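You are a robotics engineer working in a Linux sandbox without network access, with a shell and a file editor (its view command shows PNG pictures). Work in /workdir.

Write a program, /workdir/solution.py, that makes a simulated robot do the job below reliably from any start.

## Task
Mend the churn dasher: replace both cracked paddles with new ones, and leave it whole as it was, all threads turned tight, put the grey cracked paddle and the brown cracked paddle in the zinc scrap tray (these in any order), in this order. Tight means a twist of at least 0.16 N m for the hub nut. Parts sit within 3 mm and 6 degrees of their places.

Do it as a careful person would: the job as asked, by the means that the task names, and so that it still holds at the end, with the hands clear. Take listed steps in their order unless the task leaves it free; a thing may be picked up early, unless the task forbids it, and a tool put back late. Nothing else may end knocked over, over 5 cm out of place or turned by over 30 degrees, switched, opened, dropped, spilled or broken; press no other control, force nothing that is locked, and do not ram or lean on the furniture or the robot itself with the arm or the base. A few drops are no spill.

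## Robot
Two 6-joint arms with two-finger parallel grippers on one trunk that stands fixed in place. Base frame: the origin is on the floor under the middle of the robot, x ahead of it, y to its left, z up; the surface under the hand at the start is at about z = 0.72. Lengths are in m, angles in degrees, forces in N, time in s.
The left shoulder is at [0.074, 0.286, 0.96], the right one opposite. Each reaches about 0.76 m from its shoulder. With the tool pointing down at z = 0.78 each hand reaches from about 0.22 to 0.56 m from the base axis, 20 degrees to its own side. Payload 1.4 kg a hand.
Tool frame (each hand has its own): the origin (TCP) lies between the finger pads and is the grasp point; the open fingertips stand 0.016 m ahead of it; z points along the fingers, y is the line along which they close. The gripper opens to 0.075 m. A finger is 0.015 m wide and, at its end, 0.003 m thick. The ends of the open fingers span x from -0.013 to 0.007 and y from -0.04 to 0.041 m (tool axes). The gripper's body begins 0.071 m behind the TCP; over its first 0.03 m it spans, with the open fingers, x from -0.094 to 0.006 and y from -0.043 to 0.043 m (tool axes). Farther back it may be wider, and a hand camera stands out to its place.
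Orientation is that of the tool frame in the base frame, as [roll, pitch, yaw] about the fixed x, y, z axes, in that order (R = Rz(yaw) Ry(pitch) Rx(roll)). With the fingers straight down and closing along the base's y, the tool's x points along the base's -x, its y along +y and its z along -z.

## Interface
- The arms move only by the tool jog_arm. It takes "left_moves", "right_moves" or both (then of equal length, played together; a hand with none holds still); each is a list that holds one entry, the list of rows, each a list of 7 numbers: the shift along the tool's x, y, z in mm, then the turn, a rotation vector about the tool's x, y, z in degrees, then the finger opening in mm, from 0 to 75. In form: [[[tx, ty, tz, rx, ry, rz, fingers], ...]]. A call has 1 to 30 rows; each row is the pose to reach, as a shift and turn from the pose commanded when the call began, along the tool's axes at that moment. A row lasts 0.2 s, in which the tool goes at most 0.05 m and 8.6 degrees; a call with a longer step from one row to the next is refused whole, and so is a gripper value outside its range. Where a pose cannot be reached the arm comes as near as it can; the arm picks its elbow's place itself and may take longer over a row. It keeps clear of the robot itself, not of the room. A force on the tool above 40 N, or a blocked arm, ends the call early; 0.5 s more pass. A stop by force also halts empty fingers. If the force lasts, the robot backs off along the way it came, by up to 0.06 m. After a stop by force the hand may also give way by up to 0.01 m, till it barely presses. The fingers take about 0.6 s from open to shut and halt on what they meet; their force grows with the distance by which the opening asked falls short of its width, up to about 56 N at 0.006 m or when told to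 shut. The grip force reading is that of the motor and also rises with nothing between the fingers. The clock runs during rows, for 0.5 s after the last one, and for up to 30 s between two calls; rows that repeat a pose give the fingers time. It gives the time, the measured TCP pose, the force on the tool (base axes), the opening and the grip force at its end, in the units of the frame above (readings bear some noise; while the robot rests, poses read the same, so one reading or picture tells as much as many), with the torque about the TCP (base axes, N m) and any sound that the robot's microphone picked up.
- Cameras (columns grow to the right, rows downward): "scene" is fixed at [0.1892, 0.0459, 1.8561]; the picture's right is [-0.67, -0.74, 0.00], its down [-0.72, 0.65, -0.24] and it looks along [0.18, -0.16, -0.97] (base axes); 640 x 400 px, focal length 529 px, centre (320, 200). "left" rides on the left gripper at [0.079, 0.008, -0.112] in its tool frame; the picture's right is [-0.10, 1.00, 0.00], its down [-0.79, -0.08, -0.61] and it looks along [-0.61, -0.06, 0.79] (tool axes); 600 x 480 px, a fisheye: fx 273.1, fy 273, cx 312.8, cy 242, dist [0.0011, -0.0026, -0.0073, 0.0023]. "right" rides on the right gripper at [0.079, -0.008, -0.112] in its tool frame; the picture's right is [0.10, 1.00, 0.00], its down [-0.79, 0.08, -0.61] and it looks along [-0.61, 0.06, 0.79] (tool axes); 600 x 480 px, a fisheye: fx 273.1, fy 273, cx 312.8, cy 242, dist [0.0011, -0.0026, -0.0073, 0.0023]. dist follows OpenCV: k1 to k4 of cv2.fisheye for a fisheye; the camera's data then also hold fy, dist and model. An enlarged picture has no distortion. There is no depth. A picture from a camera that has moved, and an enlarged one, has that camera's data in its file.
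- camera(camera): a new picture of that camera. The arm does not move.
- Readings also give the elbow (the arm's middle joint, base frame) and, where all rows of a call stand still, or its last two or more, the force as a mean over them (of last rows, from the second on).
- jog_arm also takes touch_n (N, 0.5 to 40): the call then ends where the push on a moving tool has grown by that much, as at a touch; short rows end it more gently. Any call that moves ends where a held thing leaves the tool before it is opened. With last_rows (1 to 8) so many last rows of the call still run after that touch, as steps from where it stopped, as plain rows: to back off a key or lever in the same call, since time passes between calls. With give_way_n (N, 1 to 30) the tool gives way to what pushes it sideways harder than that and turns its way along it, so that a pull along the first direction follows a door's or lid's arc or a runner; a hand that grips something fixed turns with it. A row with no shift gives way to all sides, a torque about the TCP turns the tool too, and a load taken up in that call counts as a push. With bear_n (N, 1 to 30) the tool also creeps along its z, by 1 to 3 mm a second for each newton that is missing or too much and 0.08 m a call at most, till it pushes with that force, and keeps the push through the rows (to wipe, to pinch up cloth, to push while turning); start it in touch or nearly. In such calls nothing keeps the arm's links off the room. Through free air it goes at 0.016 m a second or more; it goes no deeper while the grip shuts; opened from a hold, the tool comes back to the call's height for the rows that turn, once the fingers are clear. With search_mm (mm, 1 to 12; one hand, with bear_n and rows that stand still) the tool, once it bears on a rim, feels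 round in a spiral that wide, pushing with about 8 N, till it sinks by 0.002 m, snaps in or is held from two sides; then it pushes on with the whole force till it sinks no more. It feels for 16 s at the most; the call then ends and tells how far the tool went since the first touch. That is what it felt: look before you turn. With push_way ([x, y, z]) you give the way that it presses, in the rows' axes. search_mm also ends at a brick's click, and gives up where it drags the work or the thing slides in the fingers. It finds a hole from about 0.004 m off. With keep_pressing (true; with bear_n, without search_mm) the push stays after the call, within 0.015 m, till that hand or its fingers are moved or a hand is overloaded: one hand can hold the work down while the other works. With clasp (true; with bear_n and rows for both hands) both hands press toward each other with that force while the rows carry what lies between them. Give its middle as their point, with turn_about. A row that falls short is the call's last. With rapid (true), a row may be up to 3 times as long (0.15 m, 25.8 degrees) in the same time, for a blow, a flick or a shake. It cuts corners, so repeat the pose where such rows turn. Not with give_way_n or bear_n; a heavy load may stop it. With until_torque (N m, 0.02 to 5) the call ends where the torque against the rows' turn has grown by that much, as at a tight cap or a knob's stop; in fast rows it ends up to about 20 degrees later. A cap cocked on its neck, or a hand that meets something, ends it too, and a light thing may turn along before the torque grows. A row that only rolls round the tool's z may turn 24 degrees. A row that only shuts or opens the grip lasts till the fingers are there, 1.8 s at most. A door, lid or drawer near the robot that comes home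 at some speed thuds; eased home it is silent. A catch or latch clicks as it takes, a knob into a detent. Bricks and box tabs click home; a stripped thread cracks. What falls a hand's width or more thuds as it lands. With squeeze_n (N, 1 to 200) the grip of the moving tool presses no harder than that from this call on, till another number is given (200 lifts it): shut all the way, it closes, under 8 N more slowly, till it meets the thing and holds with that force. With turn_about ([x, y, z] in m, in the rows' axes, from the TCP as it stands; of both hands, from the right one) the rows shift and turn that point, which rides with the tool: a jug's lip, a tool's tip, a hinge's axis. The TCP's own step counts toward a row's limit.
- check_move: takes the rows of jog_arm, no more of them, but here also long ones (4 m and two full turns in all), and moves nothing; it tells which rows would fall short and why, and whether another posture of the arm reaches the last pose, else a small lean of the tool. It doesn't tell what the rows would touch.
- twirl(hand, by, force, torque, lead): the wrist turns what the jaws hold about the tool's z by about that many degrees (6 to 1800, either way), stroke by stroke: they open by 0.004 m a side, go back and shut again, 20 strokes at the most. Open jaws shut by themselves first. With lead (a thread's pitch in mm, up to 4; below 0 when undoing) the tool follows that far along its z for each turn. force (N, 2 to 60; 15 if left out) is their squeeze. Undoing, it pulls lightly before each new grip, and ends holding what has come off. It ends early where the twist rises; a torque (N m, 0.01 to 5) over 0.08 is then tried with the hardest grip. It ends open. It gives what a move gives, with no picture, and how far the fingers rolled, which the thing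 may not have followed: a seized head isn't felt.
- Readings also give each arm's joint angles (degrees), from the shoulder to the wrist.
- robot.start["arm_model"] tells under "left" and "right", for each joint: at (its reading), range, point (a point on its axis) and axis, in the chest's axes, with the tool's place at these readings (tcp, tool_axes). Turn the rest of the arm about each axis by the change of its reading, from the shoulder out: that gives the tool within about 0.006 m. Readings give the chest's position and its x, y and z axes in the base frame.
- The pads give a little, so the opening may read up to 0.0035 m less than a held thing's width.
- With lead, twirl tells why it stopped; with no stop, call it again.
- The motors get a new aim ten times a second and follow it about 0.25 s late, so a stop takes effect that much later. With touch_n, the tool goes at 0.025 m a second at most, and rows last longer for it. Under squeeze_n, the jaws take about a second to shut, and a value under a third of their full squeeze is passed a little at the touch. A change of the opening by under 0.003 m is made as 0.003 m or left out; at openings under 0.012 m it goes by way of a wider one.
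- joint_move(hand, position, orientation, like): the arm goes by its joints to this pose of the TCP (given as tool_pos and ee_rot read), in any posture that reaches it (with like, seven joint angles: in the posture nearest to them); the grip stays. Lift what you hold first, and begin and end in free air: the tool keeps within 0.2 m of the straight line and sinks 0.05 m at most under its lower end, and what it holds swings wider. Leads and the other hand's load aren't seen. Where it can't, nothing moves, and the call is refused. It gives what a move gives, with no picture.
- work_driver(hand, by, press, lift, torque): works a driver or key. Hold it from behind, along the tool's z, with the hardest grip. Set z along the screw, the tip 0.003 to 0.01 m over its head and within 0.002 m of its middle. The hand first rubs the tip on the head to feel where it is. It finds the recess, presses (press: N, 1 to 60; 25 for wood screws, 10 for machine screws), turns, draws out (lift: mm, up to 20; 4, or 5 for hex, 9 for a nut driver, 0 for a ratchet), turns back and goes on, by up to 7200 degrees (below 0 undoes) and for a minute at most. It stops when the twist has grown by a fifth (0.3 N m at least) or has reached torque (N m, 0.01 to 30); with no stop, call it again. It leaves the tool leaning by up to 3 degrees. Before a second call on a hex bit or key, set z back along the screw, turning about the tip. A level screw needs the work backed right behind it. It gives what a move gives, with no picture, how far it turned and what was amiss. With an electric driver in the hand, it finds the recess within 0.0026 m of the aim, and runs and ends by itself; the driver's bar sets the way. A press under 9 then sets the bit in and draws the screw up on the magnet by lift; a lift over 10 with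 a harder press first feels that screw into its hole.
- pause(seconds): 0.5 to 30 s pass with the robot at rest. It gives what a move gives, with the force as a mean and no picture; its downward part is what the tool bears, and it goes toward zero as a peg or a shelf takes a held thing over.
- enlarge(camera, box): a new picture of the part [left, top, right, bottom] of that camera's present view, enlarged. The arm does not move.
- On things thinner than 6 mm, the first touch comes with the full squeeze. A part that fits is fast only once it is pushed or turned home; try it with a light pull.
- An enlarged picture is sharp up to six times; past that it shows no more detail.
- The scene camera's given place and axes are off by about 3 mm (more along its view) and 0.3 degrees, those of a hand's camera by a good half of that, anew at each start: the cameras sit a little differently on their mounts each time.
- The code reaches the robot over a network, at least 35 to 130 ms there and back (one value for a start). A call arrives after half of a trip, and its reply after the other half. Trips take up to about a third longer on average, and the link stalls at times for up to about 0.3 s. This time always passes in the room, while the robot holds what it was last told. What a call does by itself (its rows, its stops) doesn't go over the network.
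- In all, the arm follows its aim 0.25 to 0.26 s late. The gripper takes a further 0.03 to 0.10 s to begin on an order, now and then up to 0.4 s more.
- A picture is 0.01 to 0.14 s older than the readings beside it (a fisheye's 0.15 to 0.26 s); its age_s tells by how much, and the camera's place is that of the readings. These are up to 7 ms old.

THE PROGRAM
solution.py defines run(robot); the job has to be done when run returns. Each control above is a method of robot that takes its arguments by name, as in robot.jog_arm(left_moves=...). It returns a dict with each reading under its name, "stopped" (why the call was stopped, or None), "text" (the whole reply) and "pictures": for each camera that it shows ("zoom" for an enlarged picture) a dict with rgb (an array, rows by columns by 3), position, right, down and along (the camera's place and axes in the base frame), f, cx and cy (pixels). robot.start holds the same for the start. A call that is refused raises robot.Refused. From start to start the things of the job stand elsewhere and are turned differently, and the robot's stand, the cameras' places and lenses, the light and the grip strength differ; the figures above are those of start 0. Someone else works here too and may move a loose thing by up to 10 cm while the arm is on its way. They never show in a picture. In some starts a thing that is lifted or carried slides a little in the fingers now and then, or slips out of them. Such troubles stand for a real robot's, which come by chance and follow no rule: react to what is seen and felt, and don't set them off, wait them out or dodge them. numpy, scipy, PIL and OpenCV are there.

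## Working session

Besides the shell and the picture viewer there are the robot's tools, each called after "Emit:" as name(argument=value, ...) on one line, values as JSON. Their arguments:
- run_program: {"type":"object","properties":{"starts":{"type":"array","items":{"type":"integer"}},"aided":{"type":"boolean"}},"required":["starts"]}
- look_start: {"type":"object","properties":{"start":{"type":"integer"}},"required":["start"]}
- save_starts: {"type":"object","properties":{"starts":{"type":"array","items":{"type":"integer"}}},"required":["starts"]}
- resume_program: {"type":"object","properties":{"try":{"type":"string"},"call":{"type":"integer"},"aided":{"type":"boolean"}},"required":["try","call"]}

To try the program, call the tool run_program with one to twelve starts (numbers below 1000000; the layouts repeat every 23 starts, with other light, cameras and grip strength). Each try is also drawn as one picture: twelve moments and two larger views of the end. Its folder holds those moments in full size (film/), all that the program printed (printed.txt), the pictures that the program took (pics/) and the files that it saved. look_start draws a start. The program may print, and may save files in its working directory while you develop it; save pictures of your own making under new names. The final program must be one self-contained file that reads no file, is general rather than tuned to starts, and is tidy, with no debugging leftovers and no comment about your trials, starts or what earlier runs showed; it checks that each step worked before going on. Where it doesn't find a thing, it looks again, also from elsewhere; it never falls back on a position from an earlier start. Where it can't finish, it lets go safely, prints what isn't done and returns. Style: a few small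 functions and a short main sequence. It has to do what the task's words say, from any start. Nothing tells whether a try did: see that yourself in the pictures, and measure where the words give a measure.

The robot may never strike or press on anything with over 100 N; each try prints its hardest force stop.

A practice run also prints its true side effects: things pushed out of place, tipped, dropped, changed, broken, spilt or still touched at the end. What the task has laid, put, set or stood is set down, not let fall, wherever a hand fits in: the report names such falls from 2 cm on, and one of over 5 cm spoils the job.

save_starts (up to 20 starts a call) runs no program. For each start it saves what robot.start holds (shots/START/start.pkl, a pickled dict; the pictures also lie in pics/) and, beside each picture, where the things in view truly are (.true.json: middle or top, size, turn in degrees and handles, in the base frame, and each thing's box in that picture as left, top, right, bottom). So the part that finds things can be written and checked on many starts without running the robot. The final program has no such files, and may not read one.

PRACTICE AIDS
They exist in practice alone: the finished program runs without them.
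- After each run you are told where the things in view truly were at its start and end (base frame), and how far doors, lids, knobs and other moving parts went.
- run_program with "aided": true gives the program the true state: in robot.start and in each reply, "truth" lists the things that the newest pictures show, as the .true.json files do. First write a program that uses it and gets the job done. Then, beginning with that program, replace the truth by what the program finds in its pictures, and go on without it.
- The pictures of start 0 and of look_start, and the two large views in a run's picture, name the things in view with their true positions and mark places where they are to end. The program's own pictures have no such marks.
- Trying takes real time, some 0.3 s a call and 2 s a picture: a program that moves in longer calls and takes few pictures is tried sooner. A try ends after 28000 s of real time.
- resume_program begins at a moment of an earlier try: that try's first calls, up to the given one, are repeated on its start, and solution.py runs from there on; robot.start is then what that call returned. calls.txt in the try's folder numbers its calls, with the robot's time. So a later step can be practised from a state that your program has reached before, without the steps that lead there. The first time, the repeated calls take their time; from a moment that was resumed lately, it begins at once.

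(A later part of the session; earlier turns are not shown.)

```bash
cd /workdir; ls runs/011_start3 runs/011_start3/ov | head -80; cut -c1-220 runs/011_start3/log.txt | head -150
```

```text
runs/011_start3:
calls.txt
film
film.png
jog.pkl
log.txt
ov
pics
printed.txt
rec.pkl
solution.py

runs/011_start3/ov:
003_find_dasher.jpg
003_find_dasher.pkl
004_find_dasher.jpg
004_find_dasher.pkl
005_find_scrap_tray.jpg
005_find_scrap_tray.pkl
006_find_scrap_tray.jpg
006_find_scrap_tray.pkl
007_find_paddle_rest.jpg
007_find_paddle_rest.pkl
008_find_paddle_rest.jpg
008_find_paddle_rest.pkl
010_look_dasher.jpg
010_look_dasher.pkl
012_look_dasher.jpg
012_look_dasher.pkl
014_look_dasher.jpg
014_look_dasher.pkl
016_look_dasher.jpg
016_look_dasher.pkl
017_gauge_hub_nut.jpg
017_gauge_hub_nut.pkl
044_inspect_hub_nut.jpg
044_inspect_hub_nut.pkl
046_inspect_hub_nut.jpg
046_inspect_hub_nut.pkl
051_look_hub_nut.jpg
051_look_hub_nut.pkl
053_look_dasher.jpg
053_look_dasher.pkl
054_look_grey_paddle.jpg
054_look_grey_paddle.pkl
059_inspect_grey_paddle.jpg
059_inspect_grey_paddle.pkl
061_inspect_grey_paddle.jpg
061_inspect_grey_paddle.pkl
066_look_grey_paddle.jpg
066_look_grey_paddle.pkl
068_look_dasher.jpg
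068_look_dasher.pkl
069_look_brown_paddle.jpg
069_look_brown_paddle.pkl
074_inspect_brown_paddle.jpg
074_inspect_brown_paddle.pkl
076_inspect_brown_paddle.jpg
076_inspect_brown_paddle.pkl
083_look_brown_paddle.jpg
083_look_brown_paddle.pkl
086_look_paddle_rest.jpg
086_look_paddle_rest.pkl
088_look_paddle_rest.jpg
088_look_paddle_rest.pkl
090_look_paddle_rest.jpg
090_look_paddle_rest.pkl
091_look_new_paddle.jpg
091_look_new_paddle.pkl
098_inspect_new_paddle.jpg
098_inspect_new_paddle.pkl
100_inspect_new_paddle.jpg
100_inspect_new_paddle.pkl
105_look_new_paddle.jpg
105_look_new_paddle.pkl
108_look_new_paddle.jpg
108_look_new_paddle.pkl
110_look_new_paddle.jpg
110_look_new_paddle.pkl
117_inspect_new_paddle.jpg
===== pick_out_cracked at call 2
  FIND dasher  #3 [0.62 0.21 0.19] n901 d(-0.9 0.6 0.6|-0.1 -0.2 0.5) #4 [0.64 0.29 0.28] n901 d(0.7 0.9 6.2|-0.1 0.3 -0.5)  TRUE-EST [-3.  1.  0.] yaw -90.0/0 tilt 0/0 cpu 2.6 [457.5 -230.9 720.0|0.0 0.0 0.0]
  FIND scrap tray  #5 [0.67 0.61 0.47] n111 d(-1.6 -0.4 -0.8|-0.3 -0.5 -3.7) #6 [0.67 0.66 0.49] n111 d(-2.4 -0.1 0.5|0.2 0.4 0.8)   cpu 2.0 [315.8 -15.6 720.0|0.0 0.0 37.1]
  FIND paddle rest  #7 [0.51 0.3  0.26] n700 d(12.9 -104.6 0.8|1.2 1.6 68.6) #8 [0.6  0.34 0.33] n758 d(1.5 0.4 1.7|3.3 -0.2 178.5)   cpu 6.3 [529.8 208.3 720.0|0.0 0.0 -22.9]
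9 18.0 r travel<overlook<study<pick_out_cra 13 [454.1 -231.9 930.1|-179.9 14.5 135.2] lag (-3.4 -1.0 1.8|0.3 0.4 0.3) F [-5. -2. -1.] Mz 0.06 op 75.0   
  LOOK dasher  #10 [0.64 0.28] n779 d(8.2 6.3 2.9|0.2 -3.2 -1.1)  TRUE-EST [ 5. -4. -0.] yaw -90.0/1 tilt 0/0 cpu 0.5 off [-0.1  1.7 -2.   2.7 -0.6 -2.5] mount (0.0 -0.1 0.1|0.1 -0.1 -0.1)
11 20.6 r travel<overlook<study<pick_out_cra 7 [450.6 -228.6 924.3|-179.5 14.2 -170.3] lag (0.9 -2.9 -4.0|-0.5 0.7 -1.2) F [2. 0. 0.] Mz -0.06 op 75.0   
  LOOK dasher  #12 [0.65] n735 d(3.7 -3.7 2.1|0.0 -0.5 0.5)  TRUE-EST [ 4. -2. -1.] yaw -90.0/-1 tilt 0/0 cpu 0.4 off [-0.1  1.7 -2.   3.2 -0.2  0.2] mount (0.4 1.1 1.9|0.1 -0.0 -0.1)
13 23.1 r travel<overlook<study<pick_out_cra 7 [449.6 -229.0 928.7|-179.6 15.0 -114.7] lag (-1.1 -1.4 0.4|-0.2 -0.4 -0.3) F [-2. -0. -1.] Mz -0.05 op 75.0   
  LOOK dasher  #14 [0.62] n763 d(0.7 -1.2 -0.3|0.1 0.3 0.0)  TRUE-EST [ 3. -2. -1.] yaw -90.0/-1 tilt 0/0 cpu 0.4 off [-0.   1.6 -1.8  3.  -0.1  0. ] mount (0.7 2.0 3.0|0.2 -0.0 -0.1)
===== take_off_nut at call 14
15 25.3 r travel<reach_nut<unscrew<take_off_ 6 [437.2 -231.5 920.3|179.4 17.5 -157.3] lag (-0.2 3.1 -3.1|0.2 0.5 0.9) F [6. 2. 0.] Mz 0.04 op 60.0   
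  LOOK dasher  #16 [0.64 0.22] n750 d(1.0 -3.0 0.7|-0.1 -0.2 -1.3)  TRUE-EST [ 3.  0. -1.] yaw -90.0/-1 tilt 0/0 cpu 0.5 off [-0.   1.5 -1.6  3.  -0.2 -0.7] mount (1.2 2.1 3.5|0.2 0.1 -0.0)
  GAUGE hub nut  #17 [0.56 0.54 0.24] n126 d(0.6 0.0 -0.2|-0.3 0.7 -0.0) => -0.2 TRUE-EST [ 3.  0. -1.] yaw -90.0/-1 tilt 0/0 cpu 0.2 
18 27.5 r move<reach_nut<unscrew<take_off_nu 4 [452.0 -230.3 891.9|-179.8 19.2 -157.8] lag (1.1 2.0 6.4|0.3 -0.8 1.0) F [-0.  0.  1.] Mz 0.03 op 60.0   
19 29.4 r stroke<unscrew<take_off_nut 6 [452.5 -231.7 885.4|179.2 17.9 84.6] lag (-1.3 -2.1 1.6|0.2 -0.1 0.2) F [-6. -1. -1.] Mz 0.03 op 60.0   TRUE-EST [ 3.  0. -1.] yaw -90.0/-1 tilt 0/0
20 30.2 r move<stroke<unscrew<take_off_nut 1 [452.7 -227.2 880.1|179.9 18.1 85.2] lag (-0.9 -3.1 1.5|-0.1 -0.2 0.1) F [-4. -2. -1.] Mz 0.04 op 60.0   TRUE-EST [ 3.  0. -1.] yaw -90.0/-1 tilt 0/0
21 32.9 r stroke<unscrew<take_off_nut 10 [448.1 -229.4 881.1|179.1 18.3 -65.0] lag (-5.1 1.0 -2.4|-0.2 0.9 -0.0) F [-6.  1. -4.] Mz -0.09 op 29.9   TRUE-EST [ 3.  0. -0.] yaw 114.0/-1 tilt 0/0
22 35.5 r stroke<unscrew<take_off_nut 10 [451.9 -226.5 881.1|179.9 18.0 85.2] lag (-1.7 -2.4 1.7|0.0 -0.2 0.1) F [-4. -2.  0.] Mz 0.07 op 59.8   TRUE-EST [ 3.  0. -0.] yaw 110.0/-1 tilt 0/0
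23 38.2 r stroke<unscrew<take_off_nut 10 [449.3 -231.4 881.9|179.2 17.9 -65.3] lag (-3.9 -1.0 -2.3|-0.5 0.6 -0.4) F [-6. -1. -3.] Mz -0.10 op 30.8   TRUE-EST [3. 0. 1.] yaw -39.0/-1 tilt 0/0
24 40.9 r stroke<unscrew<take_off_nut 10 [452.1 -226.3 882.0|179.8 17.9 85.1] lag (-1.5 -2.2 1.9|0.1 -0.3 0.0) F [0. 0. 1.] Mz 0.04 op 59.7   TRUE-EST [3. 0. 1.] yaw -43.0/-1 tilt 0/0
25 43.9 r stroke<unscrew<take_off_nut 10 [449.4 -230.6 882.7|179.2 17.8 -65.4] lag (-3.8 -0.2 -2.2|-0.6 0.6 -0.5) F [-6. -0. -3.] Mz -0.10 op 30.9   TRUE-EST [3. 0. 1.] yaw 166.0/-1 tilt 0/0
26 46.5 r stroke<unscrew<take_off_nut 10 [452.4 -226.3 882.6|179.6 17.9 85.2] lag (-1.2 -2.2 1.8|0.1 -0.5 0.2) F [ 1.  0. -0.] Mz 0.06 op 59.8   TRUE-EST [3. 0. 1.] yaw 157.0/-1 tilt 0/0
27 49.2 r stroke<unscrew<take_off_nut 10 [449.1 -231.4 883.0|179.2 17.7 -65.2] lag (-4.1 -1.0 -2.6|-0.7 0.5 -0.3) F [-8. -2. -5.] Mz -0.05 op 29.9   TRUE-EST [3. 0. 2.] yaw 7.0/-1 tilt 0/0
28 51.8 r stroke<unscrew<take_off_nut 10 [452.3 -226.3 883.3|179.9 18.0 85.3] lag (-1.3 -2.2 1.8|0.0 -0.2 0.2) F [-6. -2. -0.] Mz 0.06 op 60.0   TRUE-EST [3. 0. 2.] yaw 2.0/-1 tilt 0/0
29 54.7 r stroke<unscrew<take_off_nut 10 [449.6 -231.7 884.1|179.3 17.9 -65.5] lag (-3.6 -1.3 -2.3|-0.5 0.5 -0.6) F [-6. -0. -4.] Mz -0.07 op 30.8   TRUE-EST [3. 0. 3.] yaw -147.0/-1 tilt 0/0
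30 57.3 r stroke<unscrew<take_off_nut 10 [451.8 -226.8 884.2|-180.0 18.0 85.1] lag (-1.8 -2.7 1.8|0.1 -0.1 -0.1) F [-5. -2. -2.] Mz 0.06 op 59.7   TRUE-EST [3. 0. 3.] yaw -153.0/-1 tilt 0/0
31 60.2 r stroke<unscrew<take_off_nut 10 [449.3 -231.0 885.0|179.4 17.8 -65.2] lag (-3.9 -0.6 -2.1|-0.5 0.4 -0.3) F [-6. -0. -2.] Mz -0.08 op 30.8   TRUE-EST [3. 0. 3.] yaw 56.0/-1 tilt 0/0
32 62.8 r stroke<unscrew<take_off_nut 10 [452.0 -225.9 885.3|-180.0 17.9 85.4] lag (-1.6 -1.8 2.2|0.1 -0.1 0.2) F [-1. -1. -0.] Mz 0.05 op 59.8   TRUE-EST [3. 0. 3.] yaw 53.0/-1 tilt 0/0
33 65.5 r stroke<unscrew<take_off_nut 10 [449.5 -232.2 885.9|179.1 17.7 -65.2] lag (-3.7 -1.8 -1.9|-0.7 0.6 -0.2) F [-6. -1. -3.] Mz -0.10 op 30.1   TRUE-EST [3. 0. 4.] yaw -100.0/-1 tilt 0/0
34 68.1 r stroke<unscrew<take_off_nut 10 [452.7 -226.2 885.7|179.6 18.0 85.1] lag (-0.9 -2.1 2.0|0.0 -0.5 0.1) F [ 1.  0. -1.] Mz 0.04 op 60.0   TRUE-EST [3. 0. 4.] yaw -102.0/-1 tilt 0/0
35 70.8 r stroke<unscrew<take_off_nut 10 [449.1 -230.6 886.1|179.4 17.8 -65.4] lag (-4.1 -0.2 -2.4|-0.5 0.4 -0.5) F [-7. -2. -3.] Mz -0.13 op 30.4   TRUE-EST [3. 0. 5.] yaw 109.0/-1 tilt 0/0
36 73.4 r stroke<unscrew<take_off_nut 10 [452.4 -225.5 886.5|179.7 17.9 85.3] lag (-1.2 -1.4 2.0|0.1 -0.4 0.2) F [ 1. -0.  0.] Mz 0.08 op 60.4   TRUE-EST [3. 0. 5.] yaw 106.0/-1 tilt 0/0
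37 76.5 r stroke<unscrew<take_off_nut 10 [450.2 -232.3 887.2|179.4 17.6 -65.4] lag (-3.0 -1.9 -2.1|-0.7 0.3 -0.5) F [-0.  1. -2.] Mz -0.05 op 30.9   TRUE-EST [3. 0. 6.] yaw -45.0/-1 tilt 0/0
38 79.1 r stroke<unscrew<take_off_nut 10 [452.0 -226.0 887.5|179.8 17.9 85.3] lag (-1.6 -1.9 2.3|0.1 -0.3 0.2) F [-6. -3. -1.] Mz 0.03 op 60.0   TRUE-EST [3. 0. 5.] yaw -47.0/-1 tilt 0/0
39 82.0 r stroke<unscrew<take_off_nut 10 [449.4 -231.7 888.0|179.2 17.7 -65.3] lag (-3.8 -1.3 -2.0|-0.7 0.5 -0.4) F [-5. -1. -3.] Mz -0.08 op 30.6   TRUE-EST [3. 0. 6.] yaw 160.0/-1 tilt 0/0
40 84.7 r stroke<unscrew<take_off_nut 10 [452.4 -226.9 888.5|-180.0 17.9 85.4] lag (-1.2 -2.8 2.5|0.1 -0.1 0.2) F [2. 0. 1.] Mz 0.05 op 59.7   TRUE-EST [3. 0. 6.] yaw 158.0/-1 tilt 0/0
41 87.4 r stroke<unscrew<take_off_nut 10 [450.9 -230.7 902.4|-179.8 18.0 -64.6] lag (-2.3 -0.3 0.7|-0.1 -0.3 0.0) F [-1.  0. -1.] Mz -0.07 op 29.9   TRUE-EST [ 5.  1. 20.] yaw 8.0/-1 tilt 1/0
42 88.2 r fingers<unscrew<take_off_nut 1 [450.9 -230.3 902.3|-179.9 18.0 -64.6] lag (-2.3 0.1 0.6|-0.1 -0.2 0.1) F [-2.  1. -1.] Mz -0.01 op 29.6   
43 89.1 r unscrew<take_off_nut 2 [451.9 -229.2 914.4|179.6 18.1 -64.8] lag (-1.7 -0.7 0.5|0.0 -0.1 0.2) F [-5. -1. -2.] Mz 0.02 op 29.6   TRUE-EST [ 7. -2. -2.] yaw 8.0/-65 tilt 1/0
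  INSPECT hub nut  #44 [0.49 0.44 0.4 ] n104 d(-0.0 1.8 -2.8|1.2 0.8 -0.1)  TRUE-EST [ 7. -3.  1.] yaw 8.0/-65 tilt 1/2 cpu 0.3 
45 92.7 r travel<set_down<take_off_nut 13 [447.1 -421.6 784.5|-178.7 16.9 -119.1] lag (4.4 0.6 6.1|-0.2 -1.1 0.5) F [-1.  2.  2.] Mz 0.04 op 29.6   TRUE-EST [5. 2. 3.] yaw -47.0/-120 tilt 1/1
  INSPECT hub nut  #46 [0.5  0.49 0.47] n104 d(0.0 -0.0 -0.2|-0.6 0.4 -0.0)  TRUE-EST [5. 2. 3.] yaw -47.0/-120 tilt 1/1 cpu 0.3 
47 94.2 r move<set_down<take_off_nut 3 [442.3 -421.6 756.7|-180.0 16.6 -120.0] lag (4.5 1.1 5.9|-0.1 -0.8 0.5) F [-0.  0.  1.] Mz 0.06 op 29.6   TRUE-EST [5. 2. 3.] yaw -47.0/-120 tilt 1/0
48 95.1 r move<set_down<take_off_nut 2 [442.3 -422.1 747.9|-179.8 16.6 -119.9] lag (4.4 1.3 6.1|-0.0 -0.7 0.5) F [-1.  0.  2.] Mz -0.04 op 29.6   TRUE-EST [5. 3. 4.] yaw -47.0/-120 tilt 1/0
49 96.1 r fingers<release<set_down<take_off_ 1 [442.5 -422.1 747.1|-179.7 16.6 -119.9] lag (4.6 1.3 5.3|-0.1 -0.8 0.5) F [1. 0. 0.] Mz -0.02 op 59.7   
50 97.2 r back_off<release<set_down<take_off 3 [426.2 -430.9 781.0|178.2 16.1 -121.2] lag (-4.9 4.6 -8.3|0.6 1.1 -0.2) F [-2.  1. -1.] Mz -0.03 op 59.7   
  LOOK hub nut  #51 [0.58] n126 d(0.3 -0.9 -0.7|-0.7 0.4 8.6)  TRUE-EST [5. 4. 2.] yaw -47.0/-111 tilt 0/1 cpu 0.2 
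===== take_out 0 at call 51
52 100.8 r travel<pick<take_out 10 [406.1 -278.5 891.8|-179.4 20.9 -135.8] lag (1.7 -2.1 4.1|0.1 -0.9 0.1) F [-2. -1. -0.] Mz 0.07 op 35.5   
  LOOK dasher  #53 [0.69 0.21] n701 d(-2.7 1.7 -4.3|0.0 0.7 0.8)  TRUE-EST [ 1. -3.  2.] yaw -90.0/1 tilt 0/0 cpu 0.4 off [-0.   2.3 -2.8  3.3 -0.3 -1.6] mount (1.7 2.4 3.4|0.2 0.2 -0.0)
  LOOK grey paddle  #54 [0.72 0.61 0.39] n193 d(1.2 -0.4 3.2|0.1 -0.5 -0.0)  TRUE-EST [ 0. -2.  2.] yaw -135.0/-134 tilt 1/0 cpu 0.3 
55 102.9 r move<pick<take_out 3 [414.3 -268.2 862.9|179.6 19.7 -134.4] lag (2.0 -1.5 5.3|0.2 -0.7 0.2) F [-1. -0.  1.] Mz -0.02 op 35.5   
56 104.1 r move<pick<take_out 3 [420.2 -262.0 838.8|179.5 19.6 -134.3] lag (2.5 -0.9 5.9|0.2 -0.4 0.4) F [-2. -1.  1.] Mz 0.02 op 35.5   
57 105.2 r fingers<pick<take_out 1 [421.0 -261.7 838.9|179.7 19.6 -134.4] lag (3.3 -0.6 6.0|0.1 -0.5 0.2) F [ 0. -1.  0.] Mz 0.03 op 8.2   
58 107.8 r pick<take_out 10 [418.5 -261.9 935.0|178.5 18.3 -134.8] lag (-1.9 -1.8 -8.5|0.1 1.0 0.2) F [ 0. -1. -2.] Mz 0.05 op 8.2   TRUE-EST [-0. -2. -1.] yaw -135.0/-134 tilt 1/2
  INSPECT grey paddle  #59 [0.57 0.54 0.5 ] n141 d(0.1 -0.7 2.6|-0.6 0.1 0.3)  TRUE-EST [-0. -1. -4.] yaw -135.0/-134 tilt 1/2 cpu 0.3 
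60 112.1 r travel<set_down<take_out 17 [581.9 -380.6 826.3|179.4 20.4 150.2] lag (-1.2 2.9 2.2|0.1 -0.1 0.6) F [-8.  1. -1.] Mz 0.08 op 8.2   TRUE-EST [5. 3. 3.] yaw 150.0/151 tilt 1/0
  INSPECT grey paddle  #61 [0.63 0.61 0.55] n142 d(1.0 -0.5 -0.5|-0.1 -0.3 -0.4)  TRUE-EST [4. 4. 3.] yaw 150.0/150 tilt 1/0 cpu 0.3 
62 113.4 r move<set_down<take_out 2 [585.0 -383.0 806.9|179.4 20.4 150.1] lag (1.8 2.8 6.6|0.2 -0.6 0.8) F [ 4. -0.  1.] Mz 0.05 op 8.2   TRUE-EST [4. 4. 4.] yaw 150.0/150 tilt 1/0
63 114.6 r move<set_down<take_out 3 [581.3 -382.9 794.5|179.7 19.8 149.9] lag (1.2 2.8 7.4|0.3 -0.5 0.7) F [2. 0. 1.] Mz 0.04 op 8.2   TRUE-EST [4. 4. 4.] yaw 149.0/150 tilt 0/0
64 115.5 r fingers<release<set_down<take_out 1 [581.5 -383.3 794.4|179.8 19.9 149.9] lag (1.4 2.4 7.3|0.2 -0.5 0.6) F [-1. -0.  1.] Mz 0.00 op 36.0   
65 116.7 r back_off<release<set_down<take_out 3 [567.6 -378.4 831.4|-180.0 19.5 149.9] lag (2.5 -0.6 -3.6|0.2 -0.2 0.7) F [ 5. -1. -0.] Mz 0.06 op 36.0   
  LOOK grey paddle  #66 [0.68 0.45 0.18] n240 d(3.0 2.6 -1.0|-0.5 -0.3 0.1)  TRUE-EST [1. 1. 1.] yaw 149.0/150 tilt 0/0 cpu 0.3 
===== take_out 1 at call 66
67 120.9 r travel<pick<take_out 13 [403.1 -175.1 886.9|179.4 29.6 135.5] lag (1.3 0.4 5.3|0.6 -0.5 0.2) F [-1. -1.  0.] Mz 0.02 op 36.0   
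  LOOK dasher  #68 [0.65 0.25] n607 d(-0.2 1.6 -0.4|-0.5 -0.1 0.1)  TRUE-EST [ 1. -4.  2.] yaw -90.0/0 tilt 0/0 cpu 0.5 off [ 0.   1.9 -2.5  3.3 -0.2 -1. ] mount (1.6 2.5 4.3|0.3 0.2 -0.0)
  LOOK brown paddle  #69 [0.62 0.55 0.48] n193 d(5.1 2.0 0.9|0.9 0.4 6.8)  TRUE-EST [ 1. -4.  2.] yaw 135.0/135 tilt 1/0 cpu 0.2 
70 122.9 r move<pick<take_out 3 [409.7 -178.5 859.9|179.7 29.9 135.0] lag (1.0 4.3 5.7|1.1 -0.6 0.1) F [-0.  0.  2.] Mz -0.04 op 36.0   
71 124.1 r move<pick<take_out 3 [419.3 -192.8 837.8|-179.8 30.6 135.2] lag (1.6 2.7 5.6|0.8 -0.9 0.1) F [-0. -0.  2.] Mz -0.03 op 36.0   
72 125.2 r fingers<pick<take_out 1 [419.9 -191.9 834.9|-179.8 30.4 135.2] lag (2.2 3.6 2.7|1.0 -0.8 0.1) F [-1.  0.  1.] Mz 0.04 op 8.0   
73 127.6 r pick<take_out 9 [417.6 -194.5 929.6|-177.3 29.5 136.5] lag (-2.6 1.0 -9.5|0.1 1.6 0.2) F [ 1.  1. -2.] Mz 0.00 op 8.0   TRUE-EST [ 1. -3. -1.] yaw 135.0/135 tilt 3/2
  INSPECT brown paddle  #74 [0.61 0.58 0.57] n141 d(1.2 -1.4 1.9|-2.6 -2.8 0.4)  TRUE-EST [ 0. -1. -3.] yaw 135.0/135 tilt 3/4 cpu 0.2 
75 131.2 r travel<set_down<take_out 13 [339.1 -346.9 824.8|-179.9 26.9 149.8] lag (1.6 1.3 3.5|-0.2 -0.5 -0.0) F [-2.  0.  1.] Mz 0.01 op 8.0   TRUE-EST [-3.  4. -8.] yaw 150.0/150 tilt 5/1
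  INSPECT brown paddle  #76 [0.68 0.66 0.62] n144 d(-0.4 0.1 -3.9|2.5 4.7 -0.1)  TRUE-EST [-2.  4. -4.] yaw 150.0/150 tilt 5/5 cpu 0.2 
77 132.5 r move<set_down<take_out 2 [334.5 -348.5 802.6|179.3 30.8 149.2] lag (1.1 -0.3 3.1|0.7 -0.0 -0.4) F [ 0. -1.  1.] Mz -0.02 op 8.0   TRUE-EST [-3.  3. -4.] yaw 150.0/150 tilt 1/1
78 133.4 r move<set_down<take_out 2 [337.8 -347.6 797.5|179.7 32.3 149.7] lag (3.5 -0.9 6.7|0.6 -0.7 -0.4) F [-2. -1.  8.] Mz 0.02 op 8.0   TRUE-EST [-3.  3. -3.] yaw 150.0/150 tilt 1/1
79 134.2 r move<set_down<take_out 1 [338.9 -347.5 796.5|179.8 32.8 150.0] lag (7.0 -1.4 9.5|0.2 -1.7 -0.2) F [-3.  0. 11.] Mz 0.01 op 7.8   TRUE-EST [-3.  3. -2.] yaw 150.0/150 tilt 0/1
80 135.2 r move<set_down<take_out 1 [338.4 -348.3 796.6|179.9 32.8 150.0] lag (10.0 -2.7 12.3|-0.4 -2.7 -0.1) F [-3.  1. 10.] Mz -0.05 op 7.8   TRUE-EST [-2.  4. -2.] yaw 150.0/150 tilt 0/1
81 136.5 r fingers<release<set_down<take_out 1 [339.3 -348.3 797.5|179.9 33.0 149.9] lag (10.9 -2.7 13.2|-0.5 -2.9 -0.2) F [0. 0. 0.] Mz 0.02 op 35.9   
82 137.7 r back_off<release<set_down<take_out 3 [312.2 -334.2 830.2|-179.3 31.3 150.9] lag (1.7 -0.3 0.1|0.4 0.1 0.3) F [ 2. -1. -0.] Mz 0.02 op 35.9   
  LOOK brown paddle  #83 [0.5  0.42 0.24] n239 d(-1.4 1.6 2.2|-0.5 0.3 -0.0)  TRUE-EST [-1.  2. -4.] yaw 150.0/150 tilt 0/1 cpu 0.2 
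===== fit_new 0 at call 83
84 140.7 r withdraw<travel<overlook<study<fit 10 [239.3 -499.0 979.5|-179.7 0.1 150.1] lag (-0.7 1.0 -0.6|-0.3 0.1 0.0) F [-3.  2. -3.] Mz 0.01 op 35.9   
85 144.4 l travel<overlook<study<fit_new 16 [526.4 212.4 875.6|179.9 14.5 124.7] lag (-3.4 4.1 4.1|0.5 0.2 0.8) F [-6.  2. -1.] Mz -0.03 op 75.0   
  LOOK paddle rest  #86 [0.68 0.36 0.24] n677 d(0.4 -5.3 -5.1|-0.5 0.0 -0.7)  TRUE-EST [-3.  3.  1.] yaw -113.0/-23 tilt 0/0 cpu 0.4 off [-0.2 -0.2 -0.4  0.7 -0.6 -0.2] mount (0.0 0.8 -0.7|-0.0 -0.0 -0.0)
87 147.7 l travel<overlook<study<fit_new 10 [530.7 204.8 877.9|-179.1 15.1 -146.5] lag (1.0 -0.0 6.5|-0.7 -0.6 -0.3) F [-2.  2.  1.] Mz -0.08 op 75.0   
  LOOK paddle rest  #88 [0.64 0.63 0.23] n677 d(-2.3 4.6 0.8|0.5 -0.0 1.7)  TRUE-EST [-1.  2.  0.] yaw -113.0/-21 tilt 0/0 cpu 0.3 off [-0.1 -0.3 -0.4  0.5 -0.5 -1.1] mount (-1.2 0.1 -1.6|0.2 -0.0 0.1)
89 150.7 l travel<pick<fit_new 8 [507.1 185.4 864.2|179.5 20.8 159.9] lag (2.8 2.5 9.5|0.1 -0.8 0.9) F [-1.  1.  2.] Mz 0.05 op 36.0   
  LOOK paddle rest  #90 [0.63 0.33 0.28] n597 d(-1.9 0.4 -1.1|0.1 0.6 -1.5)  TRUE-EST [-2.  2.  1.] yaw -113.0/-23 tilt 0/0 cpu 0.4 off [-0.1  0.  -1.   0.7 -0.5 -0.9] mount (-1.2 -0.0 -1.5|0.1 -0.1 0.1)
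  LOOK new paddle  #91 [0.72 0.31] n121 d(0.9 0.2 0.4|-0.2 -0.3 0.0)  TRUE-EST [-2.  2.  1.] yaw -23.0/-23 tilt 0/0 cpu 0.2 
92 153.0 l move<pick<fit_new 3 [513.0 179.5 827.7|179.9 20.0 157.2] lag (2.9 1.7 6.3|0.2 -0.9 0.7) F [-5.  1.  1.] Mz 0.04 op 36.0   
93 153.9 l move<pick<fit_new 2 [515.6 178.3 803.8|-179.7 18.5 157.3] lag (-2.8 3.2 2.9|0.6 0.5 0.4) F [-5.  1.  1.] Mz 0.03 op 36.0   
94 154.7 l move<pick<fit_new 1 [521.5 175.9 805.2|-179.8 20.0 157.4] lag (-2.9 2.3 0.6|0.5 0.5 0.2) F [2. 0. 0.] Mz -0.02 op 36.0   
95 155.4 l move<pick<fit_new 1 [522.3 176.0 805.3|-179.8 20.2 157.4] lag (-2.2 1.5 -1.6|0.3 0.3 0.1) F [-1.  0. -0.] Mz 0.00 op 36.0   
96 156.4 l fingers<pick<fit_new 1 [522.3 175.8 805.4|-179.8 20.2 157.3] lag (-2.2 1.3 -1.5|0.3 0.3 -0.0) F [ 0.  0. -0.] Mz -0.04 op 8.2   
97 157.7 l pick<fit_new 4 [522.6 176.0 843.3|-179.6 19.4 157.4] lag (-2.8 2.6 -11.5|0.6 1.3 0.3) F [ 2. -0. -2.] Mz 0.01 op 8.2   TRUE-EST [-1.  2. -0.] yaw -23.0/-23 tilt 1/1
  INSPECT new paddle  #98 [0.8  0.5  0.48] n119 d(0.9 -0.2 0.5|0.4 -0.2 0.1)  TRUE-EST [-2.  2. -1.] yaw -23.0/-23 tilt 1/1 cpu 0.2 
99 160.7 l travel<set_down<fit_new 10 [307.4 208.1 825.7|-179.9 19.7 90.5] lag (2.4 2.3 2.2|0.5 -0.3 0.6) F [2. 0. 1.] Mz 0.01 op 8.2   TRUE-EST [-2.  1.  1.] yaw -90.0/-89 tilt 1/1
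  INSPECT new paddle  #100 [0.73 0.6  0.57] n101 d(0.0 -0.1 -0.1|0.0 0.0 -0.0)  TRUE-EST [-2.  1.  1.] yaw -90.0/-89 tilt 1/1 cpu 0.2 
101 162.1 l move<set_down<fit_new 2 [304.4 204.9 802.5|-179.6 20.3 89.9] lag (2.0 1.3 3.1|0.4 -0.3 0.5) F [ 0. -0.  0.] Mz 0.01 op 8.2   TRUE-EST [-3.  2.  1.] yaw -90.0/-90 tilt 0/0
102 163.0 l move<set_down<fit_new 2 [305.0 205.9 792.2|-179.6 20.2 89.9] lag (2.2 1.3 2.8|0.4 -0.3 0.3) F [ 1. -0.  1.] Mz 0.01 op 8.2   TRUE-EST [-3.  1.  2.] yaw -91.0/-90 tilt 0/0
103 164.0 l fingers<release<set_down<fit_new 1 [304.5 205.9 791.4|-179.5 20.2 89.7] lag (1.7 1.3 2.0|0.4 -0.2 0.1) F [ 0. -0.  1.] Mz 0.03 op 36.0   
104 165.1 l back_off<release<set_down<fit_new 3 [300.5 223.2 830.1|-178.5 20.0 89.9] lag (-3.3 1.7 -4.9|0.6 0.7 0.3) F [-1. -1. -1.] Mz 0.06 op 36.0   
  LOOK new paddle  #105 [0.73] n148 d(-0.4 1.5 1.0|-0.1 0.5 0.1)  TRUE-EST [-3. -1.  0.] yaw -91.0/-90 tilt 0/0 cpu 0.1 
106 168.8 l withdraw<travel<pick<fit_new 14 [241.0 498.5 978.4|-179.8 0.4 -150.5] lag (1.0 -1.5 -1.6|0.1 -0.5 -0.5) F [-1. -1. -0.] Mz -0.03 op 36.0   
107 175.2 r travel<pick<fit_new 29 [306.8 175.6 841.1|179.3 29.1 -91.1] lag (1.6 -7.1 1.7|-0.8 0.2 -0.8) F [-2. -3.  1.] Mz -0.01 op 35.9   
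  LOOK new paddle  #108 [0.63 0.22 0.1 ] n236 d(-15.7 18.9 3.4|0.4 -0.3 -0.6)  TRUE-EST [ 13. -19.  -3.] yaw -91.0/-91 tilt 0/0 cpu 0.2 
!!! the new paddle has been moved
109 177.0 r travel<pick<fit_new 4 [291.2 200.1 849.8|-179.9 31.0 -90.4] lag (2.3 -1.0 7.5|0.7 -0.3 0.1) F [-3. -7. -1.] Mz 0.04 op 35.9   
  LOOK new paddle  #110 [0.62 0.49 0.22] n224 d(1.7 -9.9 -1.5|-0.4 0.2 0.2)  TRUE-EST [ 11. -10.  -2.] yaw -91.0/-90 tilt 0/0 cpu 0.2 
111 178.6 r move<pick<fit_new 3 [290.1 201.9 816.6|179.2 29.6 -90.7] lag (1.7 -2.8 4.7|0.4 -0.0 0.2) F [-3. -5.  1.] Mz -0.01 op 35.9   
112 179.6 r move<pick<fit_new 2 [290.2 214.8 796.4|179.0 29.6 -91.0] lag (1.3 -4.1 3.6|0.0 0.3 0.1) F [-3. -8. -0.] Mz 0.09 op 35.9   
113 180.3 r move<pick<fit_new 1 [291.8 218.5 798.5|179.5 30.1 -90.7] lag (2.4 -2.1 4.5|0.2 0.3 -0.0) F [-2. -4. -0.] Mz 0.00 op 35.9   
114 181.1 r move<pick<fit_new 1 [291.7 219.2 799.1|179.6 30.3 -90.6] lag (3.3 0.6 5.9|0.6 0.2 -0.0) F [ 2.  1. -0.] Mz 0.03 op 35.9   
115 182.2 r fingers<pick<fit_new 1 [291.5 219.2 798.7|179.6 30.3 -90.6] lag (3.1 0.6 5.5|0.6 0.2 -0.0) F [1. 0. 0.] Mz 0.05 op 8.0   
116 183.4 r pick<fit_new 3 [289.1 214.4 809.7|178.8 28.5 -90.9] lag (-0.0 -6.9 -14.8|-1.6 1.0 0.0) F [ 2.  3. -2.] Mz 0.03 op 8.0   TRUE-EST [ 12. -10.  -3.] yaw -91.0/-90 tilt 2/2
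  INSPECT new paddle  #117 [0.54 0.53 0.52] n146 d(0.4 3.3 1.2|6.5 -0.1 0.1)  TRUE-EST [ 12. -13.  -4.] yaw -91.0/-90 tilt 2/5 cpu 0.2 
118 188.9 r travel<mate<fit_new 23 [423.1 -257.3 954.9|-179.3 24.0 -135.0] lag (1.8 0.8 4.5|-0.1 -0.6 -0.2) F [-2.  1. -0.] Mz 0.02 op 8.0   TRUE-EST [-1. -2. -6.] yaw -135.0/-135 tilt 6/1
  LOOK dasher  #119 [0.67 0.56 0.29] n409 d(-1.4 -2.3 1.2|0.2 0.7 -0.7)  TRUE-EST [ 1. -2.  1.] yaw -90.0/-0 tilt 0/1 cpu 0.3 off [ 0.   1.9 -2.4  3.2 -0.3 -1.3] mount (1.8 2.5 4.7|0.3 0.2 -0.0)
120 190.5 r move<mate<fit_new 2 [420.7 -260.8 942.0|179.7 23.3 -135.4] lag (0.1 0.3 4.4|-0.3 -0.6 -0.1) F [ 0. -1. -0.] Mz 0.03 op 8.0   TRUE-EST [-2. -3. -5.] yaw -135.0/-135 tilt 6/1
  INSPECT new paddle  #121 [0.68 0.67 0.65] n146 d(-2.4 -2.5 -1.6|-4.6 4.8 0.2)  TRUE-EST [ 0. -0. -3.] yaw -135.0/-135 tilt 6/7 cpu 0.2 
122 192.0 r move<mate<fit_new 2 [422.5 -262.3 929.0|179.3 28.9 -136.0] lag (0.6 -1.5 -2.5|-0.8 0.4 -0.1) F [2. 1. 1.] Mz -0.04 op 8.0   TRUE-EST [ 0.  1. -5.] yaw -136.0/-135 tilt 1/2
123 192.9 r move<mate<fit_new 2 [421.8 -260.4 934.3|179.6 29.7 -135.7] lag (0.3 -1.3 -3.9|-1.0 0.7 -0.1) F [5. 1. 0.] Mz 0.01 op 8.0   TRUE-EST [ 0. -0. -6.] yaw -136.0/-135 tilt 0/1
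124 193.8 r move<mate<fit_new 1 [421.7 -260.8 934.7|179.6 29.8 -135.7] lag (-0.1 -1.6 -5.0|-1.1 0.9 0.0) F [-2.  0. -2.] Mz 0.03 op 8.0   TRUE-EST [ 0.  0. -5.] yaw -136.0/-135 tilt 0/1
125 195.0 r mate<fit_new 3 [421.3 -262.3 923.9|-179.9 30.1 -135.6] lag (-0.5 -3.1 2.1|-1.2 0.4 -0.1) F [ 3. -0.  2.] Mz 0.01 op 8.0   TRUE-EST [ 1.  1. -4.] yaw -136.0/-135 tilt 0/0
126 196.9 r mate<fit_new 7 [421.3 -261.8 845.8|-179.7 30.2 -135.6] lag (-0.5 -2.5 3.2|-1.2 0.2 -0.2) F [ 1. -0.  1.] Mz 0.01 op 8.0   TRUE-EST [ 0.  0. -3.] yaw -136.0/-135 tilt 1/0
127 197.7 r mate<fit_new 1 [421.5 -261.9 843.6|-179.7 30.3 -135.7] lag (-0.3 -2.6 7.8|-1.2 0.1 -0.2) F [-2. -1.  7.] Mz 0.05 op 8.0   TRUE-EST [ 0.  0. -2.] yaw -136.0/-135 tilt 1/0
128 198.4 r mate<fit_new 1 [421.9 -262.8 842.7|180.0 30.8 -136.1] lag (0.0 -3.5 16.7|-0.6 -0.1 -0.5) F [-3. -1. 15.] Mz 0.12 op 8.0   TRUE-EST [-0. -0. -2.] yaw -136.0/-136 tilt 1/0
129 199.8 r fingers<release<mate<fit_new 1 [422.0 -262.8 844.2|179.9 31.0 -136.0] lag (0.1 -3.5 18.2|-0.4 -0.2 -0.3) F [-1. -0.  1.] Mz 0.01 op 36.0   
130 201.1 r back_off<release<mate<fit_new 4 [399.2 -279.6 882.6|178.7 31.1 -136.9] lag (-4.4 -0.3 -8.3|-0.2 1.4 -0.4) F [ 0.  1. -2.] Mz -0.05 op 36.0   
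  LOOK dasher  #131 [0.66 0.65 0.32] n521 d(5.3 -1.2 4.7|0.0 -1.0 0.2)  TRUE-EST [ 2. -1. -3.] yaw -90.0/0 tilt 0/0 cpu 0.4 off [ 0.   1.1 -1.3  2.9 -0.2 -1.4] mount (1.5 2.4 4.4|0.3 0.3 0.0)
  GAUGE new paddle  #132 [0.79 0.55 0.52] n92 d(-0.8 0.0 -1.1|0.0 0.0 0.5) => -1.1 TRUE-EST [ 2. -1. -3.] yaw -134.0/-135 tilt 1/0 cpu 0.1 
===== fit_new 1 at call 132
133 205.3 r withdraw<travel<pick<fit_new 11 [240.8 -497.7 978.8|179.3 0.2 150.8] lag (0.8 2.3 -1.2|0.5 -0.4 0.8) F [-1.  2. -1.] Mz 0.01 op 36.0   
134 209.0 l travel<pick<fit_new 16 [524.3 241.4 856.8|179.8 18.8 157.6] lag (-4.0 3.1 2.6|0.5 0.6 0.2) F [-3.  0. -0.] Mz -0.03 op 36.0   
  LOOK paddle rest  #135 [0.67 0.21] n466 d(1.2 -1.2 0.1|0.1 -0.2 -0.2)  TRUE-EST [-3.  4.  1.] yaw -113.0/-23 tilt 0/0 cpu 0.3 off [-0.1  0.  -0.9  0.6 -0.4 -0.6] mount (-1.3 -0.0 -1.8|0.1 -0.1 0.0)
  LOOK new paddle  #136 [0.71 0.4  0.33] n158 d(0.4 2.2 -0.0|-0.1 -0.1 0.5)  TRUE-EST [-2.  1.  1.] yaw -23.0/-23 tilt 0/0 cpu 0.2 
137 211.1 l move<pick<fit_new 3 [538.7 236.3 832.8|179.5 20.5 157.1] lag (-2.1 3.5 4.7|0.6 -0.0 0.1) F [-1.  1.  0.] Mz -0.02 op 36.0   
138 212.2 l move<pick<fit_new 3 [544.2 233.5 805.4|-179.8 19.7 157.4] lag (-2.6 4.2 3.1|0.5 0.3 0.1) F [-4.  0.  0.] Mz 0.02 op 36.0   
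139 213.0 l move<pick<fit_new 1 [544.7 232.4 806.0|-179.8 19.9 157.3] lag (-2.9 3.8 1.9|0.2 0.4 -0.0) F [-4.  0.  1.] Mz -0.03 op 36.0   
140 214.2 l fingers<pick<fit_new 1 [545.3 230.8 806.1|180.0 20.1 157.1] lag (-2.3 2.2 2.0|0.3 0.1 -0.2) F [-3.  1.  1.] Mz -0.05 op 8.0   
141 215.7 l pick<fit_new 5 [545.0 230.4 840.4|-179.6 18.9 157.2] lag (-3.3 3.9 -12.6|0.6 1.5 0.1) F [-3.  1. -2.] Mz -0.04 op 8.0   TRUE-EST [-2.  2. -1.] yaw -23.0/-23 tilt 1/1
  INSPECT new paddle  #142 [0.8  0.55 0.54] n120 d(0.6 -0.0 0.6|0.6 -0.4 0.1)  TRUE-EST [-2.  2. -1.] yaw -23.0/-23 tilt 1/1 cpu 0.2 
143 219.0 l travel<set_down<fit_new 11 [306.5 207.7 825.4|-179.5 19.5 90.6] lag (1.4 2.3 1.1|0.5 -0.2 0.5) F [-0. -0.  0.] Mz 0.04 op 8.0   TRUE-EST [-2.  0.  1.] yaw -89.0/-89 tilt 1/1
  INSPECT new paddle  #144 [0.73 0.59 0.54] n120 d(-0.1 -0.1 -0.1|0.0 0.1 -0.0)  TRUE-EST [-2.  1.  1.] yaw -90.0/-89 tilt 1/1 cpu 0.2 
145 220.4 l move<set_down<fit_new 2 [304.9 205.0 804.2|-179.5 20.1 89.9] lag (1.4 1.7 2.9|0.5 -0.3 0.4) F [ 2.  1. -0.] Mz -0.01 op 8.0   TRUE-EST [-3.  2.  1.] yaw -90.0/-90 tilt 0/0
146 221.3 l move<set_down<fit_new 2 [305.4 205.5 793.4|-179.6 20.1 89.8] lag (1.7 1.7 2.9|0.5 -0.4 0.2) F [-0. -0.  2.] Mz 0.06 op 8.0   TRUE-EST [-3.  1.  2.] yaw -90.0/-90 tilt 1/0
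147 222.3 l fingers<release<set_down<fit_new 1 [305.1 205.2 792.7|-179.5 20.1 89.9] lag (1.4 1.4 2.2|0.5 -0.3 0.2) F [-0.  1.  1.] Mz 0.01 op 36.0   
148 223.4 l back_off<release<set_down<fit_new 3 [301.6 221.4 832.0|-178.4 19.8 90.3] lag (-3.3 1.0 -4.5|0.9 0.8 0.4) F [-0. -2. -2.] Mz 0.04 op 36.0   
```

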